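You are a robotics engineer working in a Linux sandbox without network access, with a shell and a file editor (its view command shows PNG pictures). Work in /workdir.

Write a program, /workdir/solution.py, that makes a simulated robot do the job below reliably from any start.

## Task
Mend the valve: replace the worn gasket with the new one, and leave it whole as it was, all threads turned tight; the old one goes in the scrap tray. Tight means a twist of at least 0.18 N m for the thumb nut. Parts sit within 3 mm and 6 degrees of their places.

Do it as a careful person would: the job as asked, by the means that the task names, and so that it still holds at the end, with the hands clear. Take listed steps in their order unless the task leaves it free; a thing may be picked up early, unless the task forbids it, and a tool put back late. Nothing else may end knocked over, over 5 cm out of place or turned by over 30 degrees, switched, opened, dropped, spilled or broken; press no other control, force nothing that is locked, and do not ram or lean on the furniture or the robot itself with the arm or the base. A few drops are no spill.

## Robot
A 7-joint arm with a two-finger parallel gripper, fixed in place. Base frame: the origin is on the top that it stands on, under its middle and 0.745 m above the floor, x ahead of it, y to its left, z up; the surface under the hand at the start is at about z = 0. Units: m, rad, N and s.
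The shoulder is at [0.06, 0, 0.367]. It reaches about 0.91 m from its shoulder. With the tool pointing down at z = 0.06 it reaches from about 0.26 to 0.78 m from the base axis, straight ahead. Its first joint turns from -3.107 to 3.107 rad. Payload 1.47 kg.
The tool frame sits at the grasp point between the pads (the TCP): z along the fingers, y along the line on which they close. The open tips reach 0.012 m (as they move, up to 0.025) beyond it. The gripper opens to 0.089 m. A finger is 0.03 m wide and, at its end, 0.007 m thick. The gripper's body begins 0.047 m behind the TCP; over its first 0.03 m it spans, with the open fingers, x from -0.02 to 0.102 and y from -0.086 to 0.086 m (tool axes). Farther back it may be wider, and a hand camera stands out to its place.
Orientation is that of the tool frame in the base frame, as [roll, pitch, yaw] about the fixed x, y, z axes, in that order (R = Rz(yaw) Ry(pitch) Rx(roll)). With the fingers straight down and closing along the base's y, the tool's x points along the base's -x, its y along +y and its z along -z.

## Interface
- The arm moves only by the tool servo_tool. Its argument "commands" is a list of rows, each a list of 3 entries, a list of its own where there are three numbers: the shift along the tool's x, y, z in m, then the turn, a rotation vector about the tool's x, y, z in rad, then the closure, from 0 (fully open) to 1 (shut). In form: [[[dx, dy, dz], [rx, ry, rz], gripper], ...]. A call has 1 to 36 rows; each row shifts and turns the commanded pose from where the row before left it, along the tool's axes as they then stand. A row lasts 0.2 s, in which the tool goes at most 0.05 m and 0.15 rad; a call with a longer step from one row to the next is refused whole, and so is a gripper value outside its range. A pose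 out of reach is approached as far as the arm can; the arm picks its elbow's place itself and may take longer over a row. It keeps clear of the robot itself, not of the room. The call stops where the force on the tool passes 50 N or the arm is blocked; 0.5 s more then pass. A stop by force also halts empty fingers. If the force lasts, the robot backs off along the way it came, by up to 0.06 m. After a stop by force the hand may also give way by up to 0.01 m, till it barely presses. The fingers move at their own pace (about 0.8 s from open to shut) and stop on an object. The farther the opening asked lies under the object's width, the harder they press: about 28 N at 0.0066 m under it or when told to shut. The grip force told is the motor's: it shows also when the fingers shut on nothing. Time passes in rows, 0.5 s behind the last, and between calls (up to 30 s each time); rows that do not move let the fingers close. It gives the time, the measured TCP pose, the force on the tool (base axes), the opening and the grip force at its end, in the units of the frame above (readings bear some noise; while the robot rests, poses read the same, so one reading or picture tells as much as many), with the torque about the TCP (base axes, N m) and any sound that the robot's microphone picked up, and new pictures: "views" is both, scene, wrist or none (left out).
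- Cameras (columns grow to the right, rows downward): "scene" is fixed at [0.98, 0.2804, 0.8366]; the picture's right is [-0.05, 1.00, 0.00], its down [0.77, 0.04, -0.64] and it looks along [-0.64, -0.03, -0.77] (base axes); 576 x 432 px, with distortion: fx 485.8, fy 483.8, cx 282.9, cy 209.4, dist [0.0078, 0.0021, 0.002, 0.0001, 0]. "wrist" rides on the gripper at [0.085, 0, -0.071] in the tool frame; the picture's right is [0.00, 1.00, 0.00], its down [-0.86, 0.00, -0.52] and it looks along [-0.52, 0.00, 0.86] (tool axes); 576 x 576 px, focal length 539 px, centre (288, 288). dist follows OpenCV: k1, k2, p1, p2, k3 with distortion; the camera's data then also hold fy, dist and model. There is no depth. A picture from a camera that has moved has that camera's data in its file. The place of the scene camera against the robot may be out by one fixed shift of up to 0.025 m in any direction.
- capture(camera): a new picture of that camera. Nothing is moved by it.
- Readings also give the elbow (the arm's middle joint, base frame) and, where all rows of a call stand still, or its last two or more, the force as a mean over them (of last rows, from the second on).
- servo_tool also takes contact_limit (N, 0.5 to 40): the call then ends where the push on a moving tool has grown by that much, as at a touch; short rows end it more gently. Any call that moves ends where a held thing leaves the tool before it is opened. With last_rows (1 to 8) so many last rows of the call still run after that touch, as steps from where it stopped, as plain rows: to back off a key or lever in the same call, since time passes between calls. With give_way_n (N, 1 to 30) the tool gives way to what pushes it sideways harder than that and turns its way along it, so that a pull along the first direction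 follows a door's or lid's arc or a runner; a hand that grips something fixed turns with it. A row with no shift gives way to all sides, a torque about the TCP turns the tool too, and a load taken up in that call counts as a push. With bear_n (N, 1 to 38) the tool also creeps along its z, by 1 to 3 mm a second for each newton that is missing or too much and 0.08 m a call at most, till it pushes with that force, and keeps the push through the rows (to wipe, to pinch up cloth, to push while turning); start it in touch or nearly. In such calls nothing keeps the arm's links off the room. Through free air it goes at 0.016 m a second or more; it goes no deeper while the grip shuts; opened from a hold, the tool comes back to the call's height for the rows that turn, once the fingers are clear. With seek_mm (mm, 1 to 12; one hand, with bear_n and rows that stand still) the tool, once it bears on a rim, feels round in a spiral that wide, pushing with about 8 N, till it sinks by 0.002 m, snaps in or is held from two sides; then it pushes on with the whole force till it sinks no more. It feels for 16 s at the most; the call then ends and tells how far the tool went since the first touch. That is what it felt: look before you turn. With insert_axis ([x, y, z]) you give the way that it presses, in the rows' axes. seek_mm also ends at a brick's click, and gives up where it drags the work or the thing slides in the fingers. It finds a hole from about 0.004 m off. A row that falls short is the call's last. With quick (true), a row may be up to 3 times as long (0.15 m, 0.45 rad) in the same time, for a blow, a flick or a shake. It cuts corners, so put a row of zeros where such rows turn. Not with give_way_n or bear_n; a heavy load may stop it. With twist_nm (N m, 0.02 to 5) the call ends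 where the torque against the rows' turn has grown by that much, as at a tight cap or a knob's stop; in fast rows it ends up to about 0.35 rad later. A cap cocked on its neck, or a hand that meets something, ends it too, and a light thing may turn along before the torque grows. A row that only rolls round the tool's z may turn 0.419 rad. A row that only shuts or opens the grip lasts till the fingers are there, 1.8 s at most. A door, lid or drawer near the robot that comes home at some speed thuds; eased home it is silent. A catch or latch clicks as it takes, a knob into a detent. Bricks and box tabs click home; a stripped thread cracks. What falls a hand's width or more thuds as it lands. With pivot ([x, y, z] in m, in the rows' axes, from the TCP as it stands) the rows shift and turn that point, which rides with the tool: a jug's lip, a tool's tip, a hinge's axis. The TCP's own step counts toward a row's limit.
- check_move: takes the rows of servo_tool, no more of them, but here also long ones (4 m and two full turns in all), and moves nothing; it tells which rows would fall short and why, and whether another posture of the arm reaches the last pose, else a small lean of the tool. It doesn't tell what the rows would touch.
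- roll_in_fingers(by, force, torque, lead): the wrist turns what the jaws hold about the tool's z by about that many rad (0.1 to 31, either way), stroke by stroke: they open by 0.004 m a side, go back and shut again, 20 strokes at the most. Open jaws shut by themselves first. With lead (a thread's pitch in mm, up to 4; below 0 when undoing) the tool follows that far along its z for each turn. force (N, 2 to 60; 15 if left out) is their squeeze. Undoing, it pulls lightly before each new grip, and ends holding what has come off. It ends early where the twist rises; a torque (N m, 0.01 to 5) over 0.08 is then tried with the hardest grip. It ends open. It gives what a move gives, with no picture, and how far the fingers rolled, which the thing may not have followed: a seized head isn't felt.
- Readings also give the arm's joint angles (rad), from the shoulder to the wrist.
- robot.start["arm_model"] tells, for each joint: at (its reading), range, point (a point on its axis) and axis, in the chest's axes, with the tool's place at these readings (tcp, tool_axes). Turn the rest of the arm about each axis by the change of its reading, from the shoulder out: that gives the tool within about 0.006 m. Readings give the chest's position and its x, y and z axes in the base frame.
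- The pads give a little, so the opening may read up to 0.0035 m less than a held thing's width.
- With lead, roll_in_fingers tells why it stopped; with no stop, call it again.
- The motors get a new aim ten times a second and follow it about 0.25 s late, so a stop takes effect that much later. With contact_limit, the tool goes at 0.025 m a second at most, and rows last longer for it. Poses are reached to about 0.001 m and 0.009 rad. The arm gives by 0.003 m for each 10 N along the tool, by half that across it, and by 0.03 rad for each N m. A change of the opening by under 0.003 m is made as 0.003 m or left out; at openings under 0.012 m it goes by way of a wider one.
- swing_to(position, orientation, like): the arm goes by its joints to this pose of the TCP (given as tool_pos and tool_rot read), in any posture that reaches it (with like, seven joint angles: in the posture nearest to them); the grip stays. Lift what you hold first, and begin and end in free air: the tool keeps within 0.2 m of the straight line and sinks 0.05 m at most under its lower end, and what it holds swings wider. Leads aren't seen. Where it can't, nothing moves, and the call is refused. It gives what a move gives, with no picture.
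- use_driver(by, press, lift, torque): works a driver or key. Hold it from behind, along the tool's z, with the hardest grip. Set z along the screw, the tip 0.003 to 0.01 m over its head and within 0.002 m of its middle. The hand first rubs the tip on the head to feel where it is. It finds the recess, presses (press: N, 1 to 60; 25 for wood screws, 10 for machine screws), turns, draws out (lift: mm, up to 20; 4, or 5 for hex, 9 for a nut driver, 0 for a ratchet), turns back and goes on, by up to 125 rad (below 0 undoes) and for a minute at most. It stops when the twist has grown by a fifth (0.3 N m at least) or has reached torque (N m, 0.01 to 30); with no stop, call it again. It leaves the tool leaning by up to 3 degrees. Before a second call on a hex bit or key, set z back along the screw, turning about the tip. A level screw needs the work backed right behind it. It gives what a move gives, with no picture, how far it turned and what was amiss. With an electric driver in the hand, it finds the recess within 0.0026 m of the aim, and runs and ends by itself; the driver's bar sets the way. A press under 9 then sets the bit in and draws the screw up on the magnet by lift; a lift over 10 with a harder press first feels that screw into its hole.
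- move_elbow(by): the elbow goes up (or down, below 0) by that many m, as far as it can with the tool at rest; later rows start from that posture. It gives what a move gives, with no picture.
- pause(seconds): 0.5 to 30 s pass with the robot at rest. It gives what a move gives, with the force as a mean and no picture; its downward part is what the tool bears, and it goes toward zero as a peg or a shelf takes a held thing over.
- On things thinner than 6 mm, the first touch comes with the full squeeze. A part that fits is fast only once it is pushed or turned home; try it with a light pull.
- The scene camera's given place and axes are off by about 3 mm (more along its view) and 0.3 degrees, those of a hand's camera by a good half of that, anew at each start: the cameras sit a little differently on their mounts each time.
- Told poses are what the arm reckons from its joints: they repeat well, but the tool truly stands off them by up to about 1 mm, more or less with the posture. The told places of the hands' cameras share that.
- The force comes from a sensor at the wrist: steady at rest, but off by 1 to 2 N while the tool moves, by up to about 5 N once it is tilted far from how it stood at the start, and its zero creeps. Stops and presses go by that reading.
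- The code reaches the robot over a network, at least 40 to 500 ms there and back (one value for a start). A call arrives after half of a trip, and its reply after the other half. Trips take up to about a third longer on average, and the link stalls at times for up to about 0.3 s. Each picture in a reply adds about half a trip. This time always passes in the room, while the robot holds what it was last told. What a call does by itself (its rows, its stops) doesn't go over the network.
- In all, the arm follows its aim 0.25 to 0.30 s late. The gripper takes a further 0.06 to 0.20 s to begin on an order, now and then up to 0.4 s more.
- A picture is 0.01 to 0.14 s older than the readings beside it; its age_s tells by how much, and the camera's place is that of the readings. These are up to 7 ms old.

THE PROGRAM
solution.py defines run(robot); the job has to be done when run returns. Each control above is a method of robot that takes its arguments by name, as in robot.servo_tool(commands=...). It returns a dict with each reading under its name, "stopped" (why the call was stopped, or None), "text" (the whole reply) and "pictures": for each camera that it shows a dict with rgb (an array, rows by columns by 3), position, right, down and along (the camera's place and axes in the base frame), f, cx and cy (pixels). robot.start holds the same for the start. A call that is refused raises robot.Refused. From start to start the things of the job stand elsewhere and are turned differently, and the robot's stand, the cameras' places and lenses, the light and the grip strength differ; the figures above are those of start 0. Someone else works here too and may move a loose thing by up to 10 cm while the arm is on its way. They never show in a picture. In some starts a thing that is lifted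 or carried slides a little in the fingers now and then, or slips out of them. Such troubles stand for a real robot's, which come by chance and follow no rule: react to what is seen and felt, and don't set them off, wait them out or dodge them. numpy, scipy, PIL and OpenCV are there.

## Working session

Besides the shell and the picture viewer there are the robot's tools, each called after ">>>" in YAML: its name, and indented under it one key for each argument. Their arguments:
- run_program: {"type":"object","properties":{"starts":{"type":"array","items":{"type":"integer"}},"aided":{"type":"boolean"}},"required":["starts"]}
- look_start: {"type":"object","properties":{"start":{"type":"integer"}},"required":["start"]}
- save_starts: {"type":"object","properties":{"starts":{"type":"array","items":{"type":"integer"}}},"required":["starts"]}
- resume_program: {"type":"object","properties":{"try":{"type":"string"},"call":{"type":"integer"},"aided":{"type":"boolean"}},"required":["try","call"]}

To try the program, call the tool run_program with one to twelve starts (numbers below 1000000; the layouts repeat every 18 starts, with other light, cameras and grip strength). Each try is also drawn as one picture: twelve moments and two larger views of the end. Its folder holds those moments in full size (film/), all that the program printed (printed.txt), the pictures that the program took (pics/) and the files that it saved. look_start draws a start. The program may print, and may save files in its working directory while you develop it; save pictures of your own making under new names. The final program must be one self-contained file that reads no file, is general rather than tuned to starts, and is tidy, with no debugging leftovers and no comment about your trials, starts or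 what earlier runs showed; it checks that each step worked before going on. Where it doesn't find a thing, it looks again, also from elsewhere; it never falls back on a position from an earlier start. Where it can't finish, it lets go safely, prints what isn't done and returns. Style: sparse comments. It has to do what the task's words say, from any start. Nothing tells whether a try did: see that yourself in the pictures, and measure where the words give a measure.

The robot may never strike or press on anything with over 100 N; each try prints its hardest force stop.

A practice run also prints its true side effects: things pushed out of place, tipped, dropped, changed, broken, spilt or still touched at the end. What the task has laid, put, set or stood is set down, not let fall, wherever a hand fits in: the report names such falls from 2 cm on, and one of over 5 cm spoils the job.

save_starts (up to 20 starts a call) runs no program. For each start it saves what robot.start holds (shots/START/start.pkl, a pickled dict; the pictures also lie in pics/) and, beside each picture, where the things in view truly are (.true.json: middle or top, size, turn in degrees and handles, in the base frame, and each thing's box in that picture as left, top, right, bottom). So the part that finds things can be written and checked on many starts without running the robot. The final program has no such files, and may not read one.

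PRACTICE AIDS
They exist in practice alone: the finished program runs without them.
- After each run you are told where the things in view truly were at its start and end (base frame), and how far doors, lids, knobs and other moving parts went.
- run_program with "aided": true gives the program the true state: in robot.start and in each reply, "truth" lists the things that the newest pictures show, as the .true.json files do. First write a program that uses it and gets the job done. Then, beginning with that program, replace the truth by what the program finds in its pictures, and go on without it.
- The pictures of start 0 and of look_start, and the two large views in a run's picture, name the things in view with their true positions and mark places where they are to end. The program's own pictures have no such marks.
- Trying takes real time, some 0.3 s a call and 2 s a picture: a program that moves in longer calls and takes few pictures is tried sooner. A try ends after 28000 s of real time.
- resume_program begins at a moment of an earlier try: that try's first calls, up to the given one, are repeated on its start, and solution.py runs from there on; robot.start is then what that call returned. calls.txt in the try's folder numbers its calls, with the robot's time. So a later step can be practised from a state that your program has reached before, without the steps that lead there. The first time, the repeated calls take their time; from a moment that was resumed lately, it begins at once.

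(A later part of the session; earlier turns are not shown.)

```bash
cd /workdir && cat src/a_base.py src/b_look.py src/c_fit.py
```

```text
"""Replaces the gasket of a six-way valve."""
from collections import namedtuple
from contextlib import suppress
from dataclasses import dataclass
from functools import cached_property
from itertools import combinations, product

import cv2
import numpy as np
from scipy import ndimage
from scipy.optimize import least_squares
from scipy.spatial.transform import Rotation

PI = np.pi
UP = np.array([0.0, 0.0, 1.0])
SHOULDER = np.array([0.06, 0.0, 0.0])
FULL_OPEN = 0.0888
LENS = np.array([0.085, 0.0, -0.071])
LENS_AXIS = np.array([-0.517, 0.0, 0.856])
# Low points of the hand in the tool frame: finger roots, body, camera, the box on its back, and wrist.
HAND = np.array([*product((-0.02, 0.02), (-0.05, 0.05), [-0.02]), *product((-0.02, 0.04), (-0.07, 0, 0.07), [-0.047]),
                 *product([0.105], (-0.045, 0, 0.045), [-0.047]), *product([-0.085], (-0.04, 0.04), [-0.08]),
                 *product([-0.05], (-0.04, 0.04), (-0.16, -0.25))])


class Stuck(Exception):
    """A step cannot be finished."""


class Lost(Stuck):
    """A part is not where it was thought to be."""


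class Blocked(Stuck):
    """The hand cannot get there this way."""


class Cramped(Blocked):
    """The arm cannot get there in its present posture."""


def wrap(angle, period=2 * PI):
    return (angle + period / 2) % period - period / 2


def polar(radius, angle, z=0.0):
    return np.stack(np.broadcast_arrays(radius * np.cos(angle), radius * np.sin(angle), z), -1)


def frame(pos=(0, 0, 0), turn=(0, 0, 0)):
    T = np.eye(4)
    T[:3, :3] = Rotation.from_rotvec(turn).as_matrix()
    T[:3, 3] = pos
    return T


def level(pos, yaw=0.0):
    return frame(pos, (0, 0, yaw))


def hand_at(pos, yaw, tilt=0.0):
    """Fingers down, the camera's side towards yaw; tilt swings the tips to that side."""
    return level(pos, yaw) @ frame(turn=(PI, 0, 0)) @ frame(turn=(0, tilt, 0))


def raised(T, dz):
    return frame(dz * UP) @ T


def inv(T):
    return np.linalg.inv(T)


def apply(T, points):
    return points @ T[:3, :3].T + T[:3, 3]


def turn_of(T):
    return Rotation.from_matrix(T[:3, :3]).as_rotvec()


def yaw_of(T):
    return np.arctan2(T[1, 0] - T[0, 1], T[0, 0] + T[1, 1])


def heading_of(T):
    return np.arctan2(T[0, 1], -T[1, 1])


def lean_of(T):
    return np.arccos(np.clip(T[2, 2], -1, 1))


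def apart(a, b):
    return np.hypot(a[0] - b[0], a[1] - b[1])


def differ(a, b):
    """How far apart two poses are, and by what angle."""
    return np.linalg.norm(a[:3, 3] - b[:3, 3]), np.linalg.norm(turn_of(inv(a) @ b))


def turns(count):
    return [level((0, 0, 0), 2 * PI * k / count) for k in range(count)]


def tip_reach(opening):
    return np.interp(opening, [0.026, 0.036, 0.045, 0.06, FULL_OPEN], [0.025, 0.0245, 0.0235, 0.021, 0.0125])


def fingertips(opening):
    return np.array(list(product((-0.015, 0.015), (-opening / 2 - 0.01, opening / 2 + 0.01),
                                 [tip_reach(opening - 0.012)])))


def headroom(hand, opening):
    """How far the hand may sink before it comes too near the bench."""
    return min(apply(hand, fingertips(opening))[:, 2].min() - 0.0015, apply(hand, HAND)[:, 2].min() - 0.008)


# Boxes round a finger: half width, inner and outer face from the pad, end from the tip.
FINGER = [(0.0155, -0.0002, 0.0085, 0.0), (0.011, 0.005, 0.015, -0.017), (0.014, 0.005, 0.032, -0.042)]


def ramp(value, low, high):
    return np.clip((value - low) / (high - low), 0, 1)


def blobs(mask, least):
    count, _, stats, middles = cv2.connectedComponentsWithStats(mask.astype(np.uint8))
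    return [middles[k] for k in np.argsort(-stats[:, 4]) if k and stats[k, 4] >= least]


def sample(image, uv):
    uv = uv.astype(np.float32)
    return cv2.remap(image, uv[..., 0], uv[..., 1], cv2.INTER_LINEAR, borderMode=cv2.BORDER_REPLICATE)


class Picture:
    def __init__(self, data, hand=None, opening=None):
        self.rgb = np.asarray(data['rgb'], np.uint8)
        self.eye = np.eye(4)
        self.eye[:3] = np.array([data['right'], data['down'], data['along'], data['position']]).T
        self.focal = np.array([data['f'], data.get('fy', data['f'])])
        self.centre = np.array([data['cx'], data['cy']])
        self.size = np.array(self.rgb.shape[1::-1])
        self.hand, self.opening = hand, opening
        self.balance = np.ones(3, np.float32)
        self.colours = {}
        if np.any(data.get('dist', 0)):
            K = np.array([[self.focal[0], 0, self.centre[0]], [0, self.focal[1], self.centre[1]], [0, 0, 1]])
            self.rgb = cv2.undistort(self.rgb, K, np.array(data['dist'], float))
        self.smooth = cv2.GaussianBlur(self.rgb.astype(np.float32), (0, 0), 0.8)

    def project(self, points):
        q = (points - self.eye[:3, 3]) @ self.eye[:3, :3]
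        return q[..., :2] / np.maximum(q[..., 2:], 1e-3) * self.focal + self.centre - 0.5

    def rays(self, uv):
        flat = (np.asarray(uv) + 0.5 - self.centre) / self.focal
        return flat @ self.eye[:3, :2].T + self.eye[:3, 2]

    def unproject(self, uv, z):
        ray = self.rays(uv)
        return self.eye[:3, 3] + ray * (z - self.eye[2, 3]) / np.minimum(ray[..., 2:], -1e-3)

    def pixel(self, image, uv, default=0):
        ij = np.rint(uv).astype(int)
        inside = np.all((ij >= 0) & (ij < self.size), -1)
        ij[~inside] = 0
        return np.where(inside, image[ij[..., 1], ij[..., 0]], default)

    def read(self, image, points, default=0):
        return self.pixel(image, self.project(points), default)

    @cached_property
    def clear(self):
        """The pixels that are off the border and not covered by the fingers."""
        mask = np.zeros(self.rgb.shape[:2], np.uint8)
        mask[4:-4, 4:-4] = 1
        if self.hand is not None:
            tip = tip_reach(self.opening)
            for side in (-1, 1):
                for half, near, far, end in FINGER:
                    corners = list(product((-half, half), side * (self.opening / 2 + np.array([near, far])),
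                                           (tip + end, tip - 0.065)))
                    uv = self.project(apply(self.hand, np.array(corners)))
                    cv2.fillConvexPoly(mask, cv2.convexHull(np.rint(uv).astype(np.int32)), 0)
        return mask > 0

    def colour(self, name):
        if name not in self.colours:
            self.colours[name] = colour_map(name, cv2.split(self.smooth * self.balance)).astype(np.float32)
        return self.colours[name]


def excess(a, b, rgb):
    return (a - b) / (np.maximum.reduce(rgb) + 12)


def colour_map(name, rgb):
    """Rises by about 1 from other things to a thing of that colour."""
    r, g, b = rgb
    if name == 'yellow':
        return 2 * ramp(excess(np.minimum(2 * g - r, r), b, rgb), 0.04, 0.38)
    if name == 'blue':
        return 2 * ramp(excess(b, np.maximum(r, g), rgb), 0.03, 0.39)
    if name == 'dark':
        return -np.log(r + g + b + 30) / 0.5
    if name == 'black':  # shadows on the bench keep its warm hue
        dark = colour_map('dark', rgb)
        return (dark - np.median(dark)) * (1 - ramp(excess(r, b, rgb), 0.13, 0.28))
    if name in ('white', 'grey'):
        return np.log(b + 10) / 0.35
    warm, sunny = ramp(excess(r, g, rgb), 0.22, 0.36), ramp(excess(g, b, rgb), 0.11, 0.19)
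    return warm * (sunny if name == 'orange' else 1 - sunny)


PLAN_CELL = 0.003


class Solid:
    """A tube (size: its radius) or a box (size: its half sides), upright in its frame."""

    def __init__(self, colour, low, high, size, hole=0.0, at=np.eye(4)):
        self.colour, self.low, self.high, self.size, self.hole, self.at = colour, low, high, size, hole, at
        self.round = np.isscalar(size)

    def moved(self, T):
        return Solid(self.colour, self.low, self.high, self.size, self.hole, T @ self.at)

    @cached_property
    def rims(self):
        if self.round:
            return [circle(r, z) for r in (self.size, self.hole) if r for z in (self.low, self.high)]
        x, y = self.size
        corners = np.array(list(product((-x, x), (-y, y), (self.low, self.high))))
        return [segment(a, b) for a, b in combinations(corners, 2) if np.sum(a != b) == 1]

    def edges(self, eye):
        """Points on the lines that may show as edges from there, and the lines' directions."""
        lines = list(self.rims)
        x, y, _ = apply(inv(self.at), eye)
        if self.round and np.hypot(x, y) > self.size:
            for angle in np.arctan2(y, x) + np.array([-1, 1]) * np.arccos(self.size / np.hypot(x, y)):
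                lines.append(segment(polar(self.size, angle, self.low), polar(self.size, angle, self.high)))
        points, along = (np.concatenate(a) for a in zip(*lines))
        return apply(self.at, points), along @ self.at[:3, :3].T

    def depth(self, eye, rays):
        start, rays = apply(inv(self.at), eye), rays @ self.at[:3, :3] + 1e-12
        spans = [np.sort((np.array([self.low, self.high]) - start[2]) / rays[:, 2:], 1).T]
        if self.round:
            spans.append(chord(start, rays, self.size))
        else:
            spans += [np.sort((np.array([-h, h]) - start[k]) / rays[:, k:k + 1], 1).T for k, h in enumerate(self.size)]
        enter, leave = np.max([s[0] for s in spans], 0), np.min([s[1] for s in spans], 0)
        if self.hole:
            a, b = chord(start, rays, self.hole)
            enter = np.where((a < enter) & (enter < b), b, enter)
        return np.where((enter < leave) & (enter > 0), enter, np.inf)


def circle(radius, z):
    angles = np.linspace(0, 2 * PI, int(2 * PI * radius / 0.002), endpoint=False)
    return polar(radius, angles, z), polar(1.0, angles + PI / 2)


def segment(a, b):
    length = np.linalg.norm(b - a)
    share = (np.arange(int(length / 0.002) + 1) + 0.5) / (int(length / 0.002) + 1)
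    return a + share[:, None] * (b - a), np.tile((b - a) / length, (len(share), 1))


def chord(start, rays, radius):
    square = np.sum(rays[:, :2] ** 2, 1)
    middle = -rays[:, :2] @ start[:2] / square
    half = np.sqrt(np.maximum(middle ** 2 - (start[:2] @ start[:2] - radius ** 2) / square, 0))
    return middle - half, middle + half


def outline(picture, solids, T):
    """The visible colour borders: points in the model's frame, outward image normals and colours."""
    eye = apply(inv(T), picture.eye[:3, 3])
    edges = [s.edges(eye) for s in solids if s.colour]
    points, along = (np.concatenate(a) for a in zip(*edges))
    own = np.repeat([s.colour for s in solids if s.colour], [len(e[0]) for e in edges])
    uv = picture.project(apply(T, points))
    normal = (picture.project(apply(T, points + 1e-4 * along)) - uv)[:, ::-1] * [1, -1]
    normal /= np.linalg.norm(normal, axis=1, keepdims=True) + 1e-12
    distance = (apply(T, points) - picture.eye[:3, 3]) @ picture.eye[:3, 2]
    names = np.array([s.colour for s in solids] + [''])
    inside = []
    for side in (-0.3, 0.3):
        rays = picture.rays(uv + side * normal) @ T[:3, :3]
        depths = np.array([s.depth(eye, rays) for s in solids] + [distance + 1])
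        inside.append((names[depths.argmin(0)] == own, depths.min(0) - distance))
    (same_a, gap_a), (same_b, gap_b) = inside
    keep = (same_a != same_b) & (np.abs(np.where(same_a, gap_a, gap_b)) < 0.004) & (np.minimum(gap_a, gap_b) > -0.004)
    keep &= picture.pixel(picture.clear, uv, False)
    return points[keep], (normal * np.where(same_a, 1, -1)[:, None])[keep], own[keep]


def colour_along(picture, colours, uv):
    """Each colour's map at that colour's rows of uv."""
    values = np.zeros(uv.shape[:-1], np.float32)
    for name in set(colours):
        values[colours == name] = sample(picture.colour(name), uv[colours == name])
    return values


def match_edges(picture, solids, T, reach):
    """For each point of the outline, the nearby edge in the picture and how sure it is."""
    points, normal, colours = outline(picture, solids, T)
    if not len(points):
        return points, normal, normal, np.zeros(0)
    steps = np.arange(-reach - 2, reach + 2.1, 0.5)
    uv = picture.project(apply(T, points))
    lines = uv[:, None] + steps[:, None] * normal[:, None]
    shade, rgb = colour_along(picture, colours, lines), sample(picture.smooth, lines)
    sure = np.clip(shade[:, :-8] - shade[:, 8:], 0, 1)
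    slope = np.linalg.norm(rgb[:, 2:] - rgb[:, :-2], axis=-1)
    best = np.argmax(np.sqrt(slope[:, 3:-3]) * sure * np.exp(-0.5 * (steps[4:-4] / reach) ** 2), 1)
    rows = np.arange(len(points))
    a, b, c = (slope[rows, best + k] for k in (2, 3, 4))
    offset = steps[best + 4] + np.clip(0.25 * (a - c) / np.minimum(a - 2 * b + c, -1e-3), -0.5, 0.5)
    return points, normal, uv + offset[:, None] * normal, sure[rows, best]


Fit = namedtuple('Fit', 'quality pose')


def shifted(guess, about, change):
    return about @ frame(change[:3], change[3:]) @ inv(about) @ guess


def fit(pictures, shape, guess, spread, about, x):
    """Draws the outline onto the pictures' edges, from x spreads away from the guess."""
    def misses(x):
        T = shifted(guess, about, x * spread)
        return np.concatenate([np.sum((picture.project(apply(T, points)) - found) * normal, 1)
                               for picture, (points, normal, found, _) in zip(pictures, edges)])

    for reach in (7, 7, 5, 4, 3, 2, 2):
        pose = shifted(guess, about, x * spread)
        edges = [match_edges(picture, shape(pose), pose, reach) for picture in pictures]
        sure = np.concatenate([e[3] for e in edges])
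        if sure.sum() < 8:
            return Fit(0.0, guess)
        miss = misses(x)
        J = np.stack([(misses(x + 0.01 * step) - miss) / 0.01 for step in np.eye(6)], 1)
        change = np.zeros(6)
        for tolerance in np.geomspace(reach, max(reach / 4, 0.9), 4):
            weight = sure / (1 + ((miss + J @ change) / tolerance) ** 2) ** 2 * 60 * len(pictures) / len(sure)
            change = -np.linalg.solve(J.T * weight @ J + np.eye(6), J.T * weight @ miss + x)
        x = x + change
    quality = np.sum(sure * (np.abs(misses(x)) < 1.5)) / max(len(sure), 25 * len(pictures))
    return Fit(quality, shifted(guess, about, x * spread))


def rate(picture, solids, guess, about, changes, blur):
    """How well the colours agree with the outline for each small change of the guess."""
    points, normal, colours = outline(picture, solids, guess)
    if len(points) < 15:
        return np.zeros(len(changes))
    some = np.linspace(0, len(points) - 1, min(len(points), 100)).astype(int)
    turned = Rotation.from_rotvec(changes[:, 3:]).as_matrix()
    moved = np.moveaxis(turned @ apply(inv(about) @ guess, points[some]).T, 2, 0) + changes[:, :3]
    uv = picture.project(apply(about, moved))
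    width = max(blur * picture.focal[0] / np.linalg.norm(guess[:3, 3] - picture.eye[:3, 3]), 1.5)
    inner, outer = (colour_along(picture, colours[some], uv + s * normal[some, None]) for s in (-width, width))
    return np.clip(inner - outer, -0.3, 1).mean(0)


def shortlist(pictures, shape, guesses, spread, about, keep, blur=0.0015, tries=500):
    """The guesses that rate best, each with the axes it is moved about and its best move, in spreads."""
    random, rated = np.random.default_rng(0), []
    for guess in guesses:
        axes, x = about(guess), random.normal(size=(tries, 6)) * (spread > 0)
        x[0] = 0
        score = sum(rate(picture, shape(guess), guess, axes, x * spread, blur) for picture in pictures)
        rated.append((score.max(), guess, axes, x[score.argmax()]))
    return [entry[1:] for entry in sorted(rated, key=lambda entry: -entry[0])[:keep]]


def best_of(fits):
    return max(fits, key=lambda found: found.quality, default=Fit(0.0, None))


def locate(pictures, shape, guesses, spread, about=lambda T: level(T[:3, 3])):
    """The best fit near any of the guesses, which may be off by spread along and round the axes about them."""
    spread = np.array(spread, float)
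    starts = shortlist(pictures, shape, guesses * max(4 // len(guesses), 1), spread, about, 4)
    return best_of(fit(pictures, shape, guess, spread, axes, x) for guess, axes, x in starts)


def explore(pictures, shape, guesses, slack, about):
    """Narrows many coarse guesses down to the best fit."""
    first = guesses[0]
    for keep, share, blur in ((40, 1.0, 0.0035), (16, 0.5, 0.0025), (8, 0.3, 0.0015)):
        spread = share * np.repeat([slack, 0.16], 3)
        starts = shortlist(pictures, shape, guesses, spread, about, keep, blur, 250)
        guesses = [shifted(guess, axes, x * spread) for guess, axes, x in starts]
    spread = np.repeat([slack / 2, 0.15], 3)
    return best_of(fit(pictures, shape, guess, spread, about(guess), np.zeros(6)) for guess in [first, *guesses])


def plan_view(picture, z):
    """A grid on the plane at z, its pixels in the picture, and which of them show."""
    steps = np.arange(-0.5, 0.5, PLAN_CELL)
    x, y = np.meshgrid(steps, steps, indexing='ij')
    grid = picture.unproject(picture.centre, z) + np.stack([x, y, 0 * x], -1)
    uv = picture.project(grid)
    return grid, uv, picture.pixel(picture.clear, uv, False).astype(np.float32)


def stencil(radius):
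    half = int(radius / PLAN_CELL) + 4
    return PLAN_CELL * np.mgrid[-half:half + 1, -half:half + 1]


def likely_places(picture, colour, z, inner, outer):
    """Where on the plane at z the picture shows a ring or disc of that colour, the plainest first."""
    grid, uv, seen = plan_view(picture, z)
    shade = sample(picture.colour(colour), uv) * seen
    r = np.hypot(*stencil(outer))
    ring = (inner <= r) & (r <= outer)
    means = []
    for kernel in (ring, ~ring & (inner - 0.009 < r) & (r < outer + 0.009)):
        kernel = (kernel / kernel.sum()).astype(np.float32)
        share = cv2.filter2D(seen, -1, kernel)
        means.append(np.where(share > 0.55, cv2.filter2D(shade, -1, kernel) / np.maximum(share, 0.1), np.nan))
    response = np.nan_to_num(means[0] - means[1])
    peaks = (response > 0.15) & (response == ndimage.maximum_filter(response, 9))
    return grid[peaks][np.argsort(-response[peaks])[:30]]
```

```bash
cd /workdir && cat src/d_parts.py src/e_arm.py
```

```text
STUD_ANGLES = np.radians([90, 210, 330])
STUD_CIRCLE = 0.076
SPOKE_ANGLES = np.radians(90 + 72 * np.arange(5))


def placed(solids, T):
    return [s.moved(T) for s in solids]


def spread_round(angles, solids):
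    return [s for a in angles for s in placed(solids, level((0, 0, 0), a))]


def gasket_shape(colour):
    spoke = Solid(colour, 0, 0.009, (0.017, 0.0035), at=frame((0.028, 0, 0)))
    return [Solid(colour, 0, 0.009, 0.05, 0.043), Solid(colour, 0, 0.009, 0.013, 0.0048),
            *spread_round(SPOKE_ANGLES, [spoke])]


NUT = [Solid('yellow', 0, 0.007, 0.008), Solid('yellow', 0.007, 0.019, 0.013)]
HANDLE = [Solid('blue', 0.0005, 0.035, 0.015), Solid('blue', 0.0206, 0.0345, (0.0398, 0.0091)),
          Solid('blue', 0.0236, 0.033, (0.0415, 0.0091)), Solid('blue', 0.0236, 0.033, (0.0398, 0.0105))]
LID = [Solid('dark', 0, 0.0078, 0.0602), Solid('dark', 0.0078, 0.04, 0.023),
       *spread_round(STUD_ANGLES, [Solid('dark', 0, 0.0065, 0.012, at=frame((STUD_CIRCLE, 0, 0))),
                                   Solid('dark', 0, 0.0065, (0.006, 0.0103), at=frame((0.064, 0, 0)))]),
       *spread_round(np.radians(range(30, 360, 60)),
                     [Solid('white', 0, 0.0002, (0.0092, 0.0016), at=frame((0.044, 0, 0.014), (0, 0.375, 0)))])]
ROTOR = [Solid('grey', 0.0005, 0.0085, 0.05), Solid('white', 0.0115, 0.0117, 0.0477),
         Solid('', 0.012, 0.039, 0.0185), Solid('', 0.039, 0.085, 0.0095)]
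BORE = [Solid('dark', z, z + 0.0001, 0.0033) for z in (-0.0001, 0.019)]
SPINDLE = [Solid('grey', 0.0005, 0.0115, 0.05), Solid('grey', 0.0115, 0.085, 0.009)]
BODY = [Solid('', 0, 0.08, 0.06, 0.0525)]
GASKET_Z, ROTOR_Z, LID_Z, NUT_Z, HANDLE_Z = 0.054, 0.063, 0.08, 0.086, 0.128
VALVE = [*placed(LID, frame(LID_Z * UP)), *placed(HANDLE, frame(HANDLE_Z * UP)),
         *spread_round(STUD_ANGLES, placed(NUT, frame((STUD_CIRCLE, 0, NUT_Z))))]


def spot_valve(picture):
    """A rough pose of the whole valve from its handle and nuts."""
    blue = ramp(picture.colour('blue'), 1.1, 1.7)
    yellow = cv2.GaussianBlur(ramp(picture.colour('yellow'), 0.45, 1.15), (0, 0), 2)
    steps = np.arange(-0.018, 0.0181, 0.003)
    dx, dy, yaw = (a.ravel() for a in np.meshgrid(steps, steps, np.radians(np.arange(0, 360, 4))))
    best = Fit(0.0, None)
    for uv in blobs(blue > 0.5, 60)[:8]:
        middle = picture.unproject(uv, 0.154) * [1, 1, 0] + np.stack([dx, dy, 0 * dx], -1)
        nuts = picture.read(yellow, middle[:, None] + polar(STUD_CIRCLE, yaw[:, None] + STUD_ANGLES, 0.1))
        bar = picture.read(blue, middle[:, None] + polar(np.linspace(-0.036, 0.036, 7), yaw[:, None], 0.158))
        lid = picture.read(np.maximum(yellow, blue), middle[:, None] + polar(0.05, yaw[:, None] + STUD_ANGLES, 0.09))
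        score = nuts.mean(1) * bar.mean(1) * (1 - 0.3 * lid.mean(1))
        if score.max() > best.quality:
            turn = wrap(yaw - yaw[score.argmax()])
            near = (score > 0.9 * score.max()) & (abs(turn) < 0.3)
            best = Fit(score.max(), level(middle[near].mean(0), yaw[score.argmax()] + turn[near].mean()))
    return best


def spot_tray(picture):
    """The orange tray; the quality is the share of it that shows."""
    grid, uv, seen = plan_view(picture, 0.018)
    orange, red = (sample(picture.colour(name), uv) for name in ('orange', 'red'))
    votes = seen * (2 * orange + red - 1)
    x, y = stencil(0.1)
    best = Fit(0.0, None)
    for yaw in np.radians(np.arange(0, 90, 6)):
        along, across = x * np.cos(yaw) + y * np.sin(yaw), y * np.cos(yaw) - x * np.sin(yaw)
        square = (np.maximum(abs(along), abs(across)) < 0.073).astype(np.float32)
        score = cv2.filter2D(votes, -1, square / square.sum(), borderType=cv2.BORDER_CONSTANT)
        if score.max() > best.quality:
            best = Fit(score.max(), level(grid.reshape(-1, 3)[score.argmax()] * [1, 1, 0], yaw))
    return best


def calibrate(sightings, mount):
    """The valve's pose and the camera's on the hand, from (picture, pose seen, its accuracy) at several headings."""
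    marks = np.vstack([polar(0.06, STUD_ANGLES, 0.095), [(0, 0, 0.16)]])
    first = sightings[-1][1] * 1
    first[2, 3] = 0

    def unknowns(x):
        return first @ level(x[:3], x[3]), mount @ frame(x[4:7], x[7:])

    def misses(x):
        valve, lens = unknowns(x)
        seen = [(apply(p.hand @ lens @ inv(p.eye) @ T, marks) - apply(valve, marks)).ravel() / (2 * accuracy)
                for p, T, accuracy in sightings]
        return np.concatenate([*seen, x[2:3] / 0.0003, x[4:7] / 0.002, x[7:] / 0.003])

    return unknowns(least_squares(misses, np.zeros(10), x_scale=0.001).x)


def rib_turn(picture, T):
    """By how much the rotor's six ribs stand turned from where T has them."""
    angles = np.radians(np.arange(0, 360, 0.5))
    points = apply(T, polar(np.linspace(0.026, 0.044, 12)[:, None], angles, 0.013))
    uv = picture.project(points)
    grey = sample(picture.smooth, uv).sum(-1)
    busy = np.abs(np.roll(grey, 1, 1) - np.roll(grey, -1, 1))
    hidden = np.min([s.moved(T).depth(picture.eye[:3, 3], picture.rays(uv).reshape(-1, 3)) for s in ROTOR[2:]], 0)
    seen = picture.pixel(picture.clear, uv, False) & np.isinf(hidden).reshape(grey.shape)
    seen = ndimage.minimum_filter1d(seen, 9, mode='wrap')
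    folded = [a.reshape(-1, 120).sum(0) for a in (np.sqrt(busy) * seen, seen)]
    profile = ndimage.gaussian_filter1d(folded[0] / np.maximum(folded[1], 1), 6, mode='wrap')
    return wrap(angles[profile.argmax()], PI / 3)


# Poses of the hand or of the pads on a part; slide is how far the fingers come in from beyond its top.
Hold = namedtuple('Hold', 'frames width opening slide', defaults=[0.0])
TIPPED = 0.72


@dataclass(eq=False)
class Part:
    """A loose thing: its shape, how it is gripped, and where it is believed to be."""
    name: str
    solids: list
    ring: tuple  # height, inner and outer radius of what shows from above
    fold: int  # how many turns of it look alike, 0 if all do
    lead: float  # how far above its seat it first meets the valve
    hold: Hold
    pinch: Hold = None  # for turning it over; a gasket has no upside
    tipped: list = None  # its shape as it shows from any side
    pose: np.ndarray = None
    home: np.ndarray = None
    parking: np.ndarray = None
    held: np.ndarray = None  # its pose in the hand
    habit: np.ndarray = None  # the grip by which it was taken off

    def __post_init__(self):
        self.tipped = self.tipped or self.solids
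        self.hull = np.vstack([apply(s.at, points[::3]) for s in self.solids for points, _ in s.rims])
        self.radius, self.height = apart(self.hull.T, (0, 0)).max(), self.hull[:, 2].max()
        self.heart = self.ring[0] * UP

    @property
    def middle(self):
        return apply(self.pose, self.heart)

    @property
    def upright(self):
        return self.pinch is None or lean_of(self.pose) < TIPPED

    def bottom(self, T):
        return apply(T, self.hull)[:, 2].min()

    def bulk(self):
        """(middle, radius, top) of its upper and its lower half."""
        points = apply(self.pose, self.hull).astype(np.float32)
        upper = points[:, 2] > (points[:, 2].min() + points[:, 2].max()) / 2
        return [(*cv2.minEnclosingCircle(half[:, :2].copy()), half[:, 2].max())
                for half in (points[upper], points[~upper])]

    def turned_like(self, T, other):
        """Of the poses that look the same as T, the one turned most like the other."""
        turn = yaw_of(inv(T) @ other)
        return T @ level((0, 0, 0), turn - wrap(turn, 2 * PI / self.fold) if self.fold else turn)

    def yaws(self, step):
        return np.arange(0, 2 * PI / self.fold, step) if self.fold in (2, 3, 5) else [0.0]

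    @cached_property
    def attitudes(self):
        """Ways of lying, spread evenly, with the heart at the origin."""
        tilts = np.arccos(np.linspace(1, -1, 160)[:160 if self.pinch else 40])
        return [frame(turn=polar(tilt, 2.4 * k)) @ level(-self.heart, yaw + k)
                for k, tilt in enumerate(tilts) for yaw in self.yaws(0.45)]

    def make_out(self, pictures, guesses, valve):
        """The best fit in any attitude; the valve may hide some of it."""
        return explore(pictures, lambda T: self.tipped + placed(BODY, inv(T) @ valve), guesses,
                       0.004 + 0.1 * min(self.radius, 0.05), lambda T: level(apply(T, self.heart)))

    def standing(self, picture, choose):
        """Fits where the picture may show it standing on the bench."""
        slack = max(0.004, self.height / 6)
        for x, y, _ in choose(likely_places(picture, self.solids[0].colour, *self.ring)):
            guesses = [level((x, y, 0), yaw) for yaw in self.yaws(0.2)]
            yield locate([picture], lambda T: self.solids, guesses, (slack, slack, 0.001, 0, 0, 0.1))

    def lying(self, picture, choose, valve):
        """Fits where the picture may show it lying anyhow, on the bench or on the valve."""
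        for place in choose(likely_places(picture, self.solids[0].colour, 0.02, 0, self.radius)):
            uv = picture.project(place)
            floors = [0] + [z for z in (0.055, 0.095) if apart(picture.unproject(uv, z), valve[:3, 3]) < 0.1]
            guesses = [frame(picture.unproject(uv, z - self.bottom(T))) @ T for z in floors for T in self.attitudes]
            yield self.make_out([picture], guesses, valve)

    def settled(self, T):
        """The pose without the small errors of lean and height that a fit leaves."""
        if lean_of(T) < max(0.003 / self.radius, 0.05):
            T = level(apply(T, self.heart) - self.heart, yaw_of(T))
        return raised(T, -self.bottom(T)) if self.bottom(T) < 0.003 else T

    def pinches(self):
        """The grips by which it may be turned over as it lies, each with how slight a hold it gives."""
        spin = 0.0 if self.fold in (2, 3) else np.arctan2(self.pose[2, 1], self.pose[2, 0])
        for pads, angle, flip in product(self.pinch.frames, np.arange(36) * PI / 18, turns(2)):
            between = level((0, 0, 0), spin) @ pads @ frame(turn=(0, angle, 0)) @ flip
            _, roll, down = (self.pose @ between)[2, :3]
            for x, depth in product((-0.009, 0, 0.009), (0, 0.004, 0.008)) if down < -0.6 and abs(roll) < 0.4 else ():
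                grip = between @ frame((x, 0, depth - tip_reach(self.pinch.width)))
                across, _, along = apply(inv(grip), self.hull).T
                if np.all((along > -0.042) | (across < -0.026) & (along > -0.074)):
                    yield grip, 30 * abs(x) + 60 * (0.008 - depth) + 2 * abs(roll)

    def layings(self, held):
        """Poses of the hand that set it down at the origin, each with how far it is then from standing."""
        for tilt in np.arange(-0.6, 1.5, 0.06):
            hand = hand_at((0, 0, 0), 0.0, tilt)
            bottom = self.bottom(hand @ held)
            low = min(bottom, headroom(hand, self.pinch.opening))
            x, y, _ = apply(hand @ held, self.heart)
            yield frame((-x, -y, -low)) @ hand, 2 * lean_of(hand @ held) + 100 * (bottom - low)


def from_above(z, count=24):
    return [T @ hand_at(z * UP, 0.0) for T in turns(count)]


def make_parts():
    """The handle, the nuts, the lid, the rotor, the worn gasket and the new one."""
    corner = hand_at(polar(0.032, SPOKE_ANGLES[0], 0.0022), SPOKE_ANGLES[0] + PI, 0.44)
    by_a_spoke = Hold([T @ corner @ frame((0.015, 0, -0.025)) for T in turns(5)], 0.007, 0.016)
    by_the_bar = Hold([level(0.028 * UP, PI / 2)], 0.083, FULL_OPEN)
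    by_the_head = Hold([frame(0.013 * UP) @ T for T in turns(24)[:12]], 0.025, 0.038)
    by_a_lug = Hold([T @ level((0, STUD_CIRCLE, 0.003), PI / 2) for T in turns(3)], 0.024, 0.04)
    by_the_stem = Hold([frame(0.077 * UP)], 0.018, 0.025, 0.032)
    return (Part('handle', HANDLE, (0.028, 0, 0.014), 2, 0.021, Hold(from_above(0.033, 2), 0.03, 0.048), by_the_bar),
            [Part('thumb nut', NUT, (0.013, 0, 0.013), 0, 0.006, Hold(from_above(0.034), 0.025, 0.038), by_the_head,
                  NUT + BORE) for _ in STUD_ANGLES],
            Part('lid', LID, (0.01, 0, 0.06), 3, 0.05, Hold(from_above(0.05), 0.046, 0.062), by_a_lug),
            Part('rotor', ROTOR, (0.01, 0.02, 0.05), 6, 0.018, Hold(from_above(0.087), 0.018, 0.036), by_the_stem,
                 SPINDLE),
            *(Part(name, gasket_shape(colour), (0.006, 0.043, 0.05), 5, 0.027, by_a_spoke)
              for name, colour in (('worn gasket', 'red'), ('new gasket', 'black'))))


def azimuth(T):
    return np.arctan2(T[1, 3], T[0, 3] - SHOULDER[0])


def coordinates(T):
    """Bearing, distance, height, heading off the bearing, and lean."""
    lean = turn_of(inv(hand_at(T[:3, 3], heading_of(T))) @ T)
    return np.array([azimuth(T), apart(T[:3, 3], SHOULDER), T[2, 3], wrap(heading_of(T) - azimuth(T)), *lean])


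def from_coordinates(c):
    return hand_at(SHOULDER + polar(c[1], c[0], c[2]), c[0] + c[3]) @ frame(turn=c[4:])


def way(start, goal, step):
    """Poses that ease from start to goal, round the robot and never through the wrist's end stop."""
    a, b = coordinates(start), coordinates(goal)
    b[0] = a[0] + wrap(b[0] - a[0])
    d = b - a
    length = np.linalg.norm([d[0] * max(a[1], b[1]), d[1], d[2]])
    count = int(1.35 * max(length / step, (abs(d[0] + d[3]) + np.linalg.norm(d[4:])) / 0.14)) + 1
    t = np.linspace(0, 1, count + 1)[1:]
    return [from_coordinates(a + d * share) for share in 0.4 * t + 0.3 * (1 - np.cos(PI * t))]


def line(start, goal, step):
    distance, angle = differ(start, goal)
    shares = np.linspace(0, 1, int(max(distance / step, angle / 0.1)) + 2)[1:]
    return [frame(s * (goal - start)[:3, 3]) @ start @ frame(turn=s * turn_of(inv(start) @ goal)) for s in shares]


def row(start, goal, opening):
    step = inv(start) @ goal
    return [step[:3, 3].tolist(), turn_of(step).tolist(), float(np.clip(1 - opening / FULL_OPEN, 0, 1))]


class Arm:
    """Moves the hand and keeps track of the commanded pose, from which all rows count."""

    def __init__(self, robot):
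        self.robot = robot
        self.now = robot.start
        self.aim, self.readings = self.pose, 1
        self.opening = self.width
        self.holding = False
        self.replies = ''
        self.mount = inv(self.pose) @ Picture(robot.start['pictures']['wrist']).eye
        self.balance = np.ones(3, np.float32)

    @property
    def pose(self):
        T = frame(self.now['tool_pos'])
        T[:3, :3] = Rotation.from_euler('xyz', self.now['tool_rot']).as_matrix()
        return T

    @property
    def width(self):
        return self.now['gripper_width']

    @property
    def push(self):
        return self.now['force'][2]

    @property
    def twist(self):
        return self.now['wrist_torque'][2]

    @property
    def twisted(self):
        joints = self.now['joint angles']
        return abs(wrap(joints[2])) > 1.2 or abs(wrap(joints[4])) > 2.0

    def follow(self, poses, **guards):
        """Passes through the poses; tells whether nothing stopped it."""
        for first in range(0, len(poses), 36):
            some = [self.aim, *poses[first:first + 36]]
            rows = [row(a, b, self.opening) for a, b in zip(some, some[1:])]
            try:
                self.now = self.robot.servo_tool(commands=rows, **guards)
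            except self.robot.Refused as reason:
                raise Blocked('a move was refused') from reason
            self.replies += self.now['text']
            self.aim, short = some[-1], 'out of reach' in self.now['text']
            if short or self.now['stopped'] or 'bear_n' in guards:
                self.aim, self.readings = self.pose, 0
            if self.holding and (self.width < 0.003 or 'left the tool' in self.now['text']):
                self.holding = False
                raise Lost('a part slipped out of the fingers')
            if short:
                raise Cramped('a pose is out of reach')
            if self.now['stopped']:
                return False
        return True

    def trim(self):
        """In free air the readings scatter round the commanded pose."""
        self.readings = min(self.readings + 1, 4)
        error = inv(self.aim) @ self.pose
        self.aim = self.aim @ frame(error[:3, 3] / self.readings, turn_of(error) / self.readings)

    def move(self, goal, step=0.03, **guards):
        if not self.follow(way(self.aim, goal, step) + [goal], **guards):
            raise Blocked('the arm was stopped on its way')
        self.trim()

    def approach(self, goal):
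        self.move(goal, 0.01, contact_limit=15)

    def glide(self, goal, limit, step=0.0015, axis=UP):
        """Goes to the goal along the axis, but ends at a touch; tells whether it got there."""
        def abreast(T):
            return frame(axis * (axis @ (T - goal)[:3, 3])) @ goal

        start = abreast(self.aim)
        if max(differ(self.aim, start) / np.array([0.003, 0.03])) > 1:
            self.approach(start)
        readings = self.readings
        if self.follow([start, *line(start, goal, step)], contact_limit=limit):
            return True
        self.aim, self.readings = abreast(self.pose), min(readings, 2)
        return False

    def roll(self, angle, pitch=0.0, step=0.41, start=None, **guards):
        """Opens or shuts as set, then turns clockwise about the fingers' axis, sinking as on a thread."""
        start = self.aim if start is None else start
        angles = np.linspace(0, angle, int(abs(angle) / step) + 2)[1:]
        turning = [start @ level(pitch * a / (2 * PI) * UP, a) for a in angles]
        return self.follow([self.aim, *line(self.aim, start, 0.01), *turning], **guards)

    def roll_room(self):
        """How far the hand can roll anticlockwise and clockwise."""
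        off, joint = coordinates(self.aim)[3], self.now['joint angles'][6]
        return min(2.3 - off, 2.6 + joint), min(2.3 + off, 2.6 - joint)

    def set_fingers(self, opening):
        self.opening, self.holding = opening, False
        self.follow([self.aim])

    def untwist(self, bearing):
        """Takes up the plain elbow-up posture, high in free air at that bearing."""
        lean = coordinates(self.aim)[4:]
        station = from_coordinates([bearing, 0.45 + 0.2 * lean[1], 0.37, 0, *lean])
        with suppress(Cramped):
            self.move(raised(self.aim, max(station[2, 3] - self.aim[2, 3], 0)))
        with suppress(Cramped):
            self.move(station)
        like = [float(bearing), 0, 0, 1.9, 0, 1.2, 0]
        angles = Rotation.from_matrix(station[:3, :3]).as_euler('xyz')
        with suppress(self.robot.Refused):
            self.now = self.robot.swing_to(position=station[:3, 3].tolist(), orientation=angles.tolist(), like=like)
        self.aim, self.readings = self.pose, 1

    def picture(self, camera='wrist'):
        data = self.robot.capture(camera=camera)['pictures'][camera]
        if camera != 'wrist':
            return Picture(data)
        picture = Picture(data, self.pose, self.width)
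        picture.eye, picture.balance = picture.hand @ self.mount, self.balance
        return picture
```

```bash
cd /workdir && cat src/f_bench.py
```

```text
WOOD = np.array([1.0, 0.8, 0.57])
CELL = 0.005
STAND = [(np.array([0.1, y, 0.0]), 0.072, 0.105) for y in (-0.075, 0.005, 0.085, 0.165)]


def wood_colour(pictures, valve):
    """The colour of the bench round the valve, with green at 1."""
    ring = apply(valve, polar(np.array([[0.11], [0.125], [0.14]]), np.linspace(0, 2 * PI, 90)).reshape(-1, 3))
    rgb = np.vstack([sample(p.smooth, p.project(ring)[None])[0][p.read(p.clear, ring, False)] for p in pictures]) + 1
    rgb = rgb[(rgb[:, 0] > 1.2 * rgb[:, 2]) & (rgb[:, 0] < 250)]
    return np.median(rgb / rgb[:, 1:2], 0)


def wooden(picture):
    r, g, b = cv2.split(cv2.GaussianBlur(picture.smooth, (0, 0), 1.5) * picture.balance / WOOD.astype(np.float32) + 1)
    glare = ramp(picture.smooth[..., 0], 235, 255)
    return (np.abs(np.log(r / g) + 0.02 * glare) < 0.085) & (np.abs(np.log(b / g) - 0.02) < 0.13) & (g > 45)


def past_edge(pictures, grid):
    """The cells that lie, seen from the grid's middle, behind the longest straight edge."""
    slope, count = np.zeros(grid.shape[:2], complex), np.zeros(grid.shape[:2])
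    for picture in pictures:
        seen = ndimage.binary_erosion(picture.read(picture.clear, grid, False), iterations=3)
        shade = np.log(sample(picture.smooth, picture.project(grid))[..., 2] + 10)
        rise = ndimage.gaussian_filter(shade, 1, (1, 0)) + 1j * ndimage.gaussian_filter(shade, 1, (0, 1))
        slope += seen * ramp(abs(rise), 0.02, 0.05) * np.exp(2j * np.angle(rise))
        count += seen
    offsets, longest, past = (grid - grid.mean((0, 1))) / CELL, 0, count < 0
    for angle in np.radians(np.arange(0, 360, 0.75)):
        steps = np.maximum(offsets @ polar(1, angle), 0).astype(int)
        votes = abs(slope) / np.maximum(count, 1) * (abs(wrap(np.angle(slope) - 2 * angle)) < 0.4) * (steps > 20)
        lengths = ndimage.uniform_filter1d(np.bincount(steps.ravel(), votes.ravel()), 3)
        if lengths.max() > longest:
            longest, past = lengths.max(), steps >= lengths.argmax()
    return past


def depth_inside(mask):
    return CELL * (ndimage.distance_transform_edt(mask) - ndimage.distance_transform_edt(~mask))


def beside(points, middle):
    return np.hypot(points[..., 0] - middle[0], points[..., 1] - middle[1])


def within_reach(points):
    return (points[..., 0] > -0.1) & (abs(beside(points, SHOULDER) - 0.53) < 0.38)


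def strain(hand):
    """A measure of how awkward a pose of the hand is for the arm; above 1 it is hardly in reach."""
    wrist = apply(hand, np.array([0, 0, -0.247]))
    reach = np.hypot(apart(wrist, SHOULDER), wrist[2] - 0.367)
    off = abs(wrap(heading_of(hand) - azimuth(hand)))
    return ramp(0.34 - reach, 0, 0.2) * 2 + ramp(reach, 0.6, 0.8) * 2 + 0.1 * off + ramp(off, 2.0, 3.0) * 2


class Bench:
    """Where the bench top is bare, and what stands on it."""

    def __init__(self, valve, pictures, known):
        self.origin = valve[:3, 3] * [1, 1, 0] - [0.6, 0.6, 0]
        steps = np.arange(0, 1.2, CELL)
        x, y = np.meshgrid(steps, steps, indexing='ij')
        self.grid = self.origin + np.stack([x, y, 0 * x], -1)
        votes = np.zeros(x.shape)
        for picture in pictures:
            eye = picture.eye[:3, 3]
            behind = Solid('', 0, 0.125, 0.1, at=valve).depth(eye, (self.grid - eye).reshape(-1, 3)).reshape(x.shape) < 1
            seen = picture.read(picture.clear, self.grid, False)
            votes += np.where(picture.read(wooden(picture), self.grid, False), 1.0, -0.9 * ~behind) * seen
        top, past = votes > 0, past_edge(pictures, self.grid)
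        for middle, radius, _ in known:
            top |= beside(self.grid, middle) < radius + 0.012
        top = ndimage.binary_opening(ndimage.binary_closing(top) & ~past, iterations=2)
        labels, _ = ndimage.label(top)
        top = labels == labels[len(steps) // 2, len(steps) // 2]
        self.margin, self.space = depth_inside(top), depth_inside(ndimage.binary_closing(top | past, iterations=4))

    def cells(self, points):
        ij = np.clip(np.rint((points - self.origin)[..., :2] / CELL), 0, len(self.grid) - 1).astype(int)
        return ij[..., 0], ij[..., 1]

    def inland(self, points):
        """How far the points lie from the bench's edge and from things unknown."""
        return self.margin[self.cells(points)]

    def gap(self, points, things=()):
        """The room round the points, of which a little is left past the edge; things are (middle, radius, top)."""
        cells, rise = self.cells(points), points[..., 2] / 4
        room = np.maximum(self.margin[cells] + rise, np.minimum(self.space[cells] + rise, 0.008))
        for middle, radius, top in things:
            room = np.minimum(room, np.maximum(beside(points, middle) - radius, points[..., 2] - top))
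        return room

    def parking(self, part, things, shunned):
        """A bare place for the part, with room for the hand there and on the way, and off the shunned points."""
        start, places = part.middle, self.grid[::2, ::2].reshape(-1, 3)
        places = places[(self.inland(places) > part.radius) & (abs(apart(places.T, SHOULDER) - 0.48) < 0.2)]
        if not len(places):
            raise Stuck(f'there is no room to set the {part.name} down')
        bearing = np.arctan2(places[:, 1], places[:, 0] - SHOULDER[0])
        radius = max(part.radius, part.hold.opening / 2 + 0.012)
        room = self.gap(places, things) - radius
        lane = self.inland(places[:, None] + np.linspace(0, 0.8, 9)[:, None] * (start - places)[:, None]).min(1)
        low = apply(part.hold.frames[0], HAND)
        headings = bearing[:, None, None] + np.linspace(-1.8, 1.8, 9)[:, None] + np.arctan2(low[:, 1], low[:, 0])
        hand = self.gap(places[:, None, None] + polar(np.hypot(low[:, 0], low[:, 1]), headings, low[:, 2]), things)
        worth = (np.minimum(room, 0.025) + 3 * np.minimum(room - 0.012, 0) + 0.5 * np.minimum(lane - radius, 0.06)
                 + 3 * np.minimum(hand.min(2).max(1) - 0.015, 0) - 0.05 * apart(places.T, start)
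                 - 0.1 * np.maximum(0.38 - apart(places.T, SHOULDER), 0) - 0.3 * np.maximum(abs(bearing) - 1.3, 0))
        for point in shunned:
            worth -= 0.015 * (beside(places, point) < 0.04)
        return places[worth.argmax()]
```

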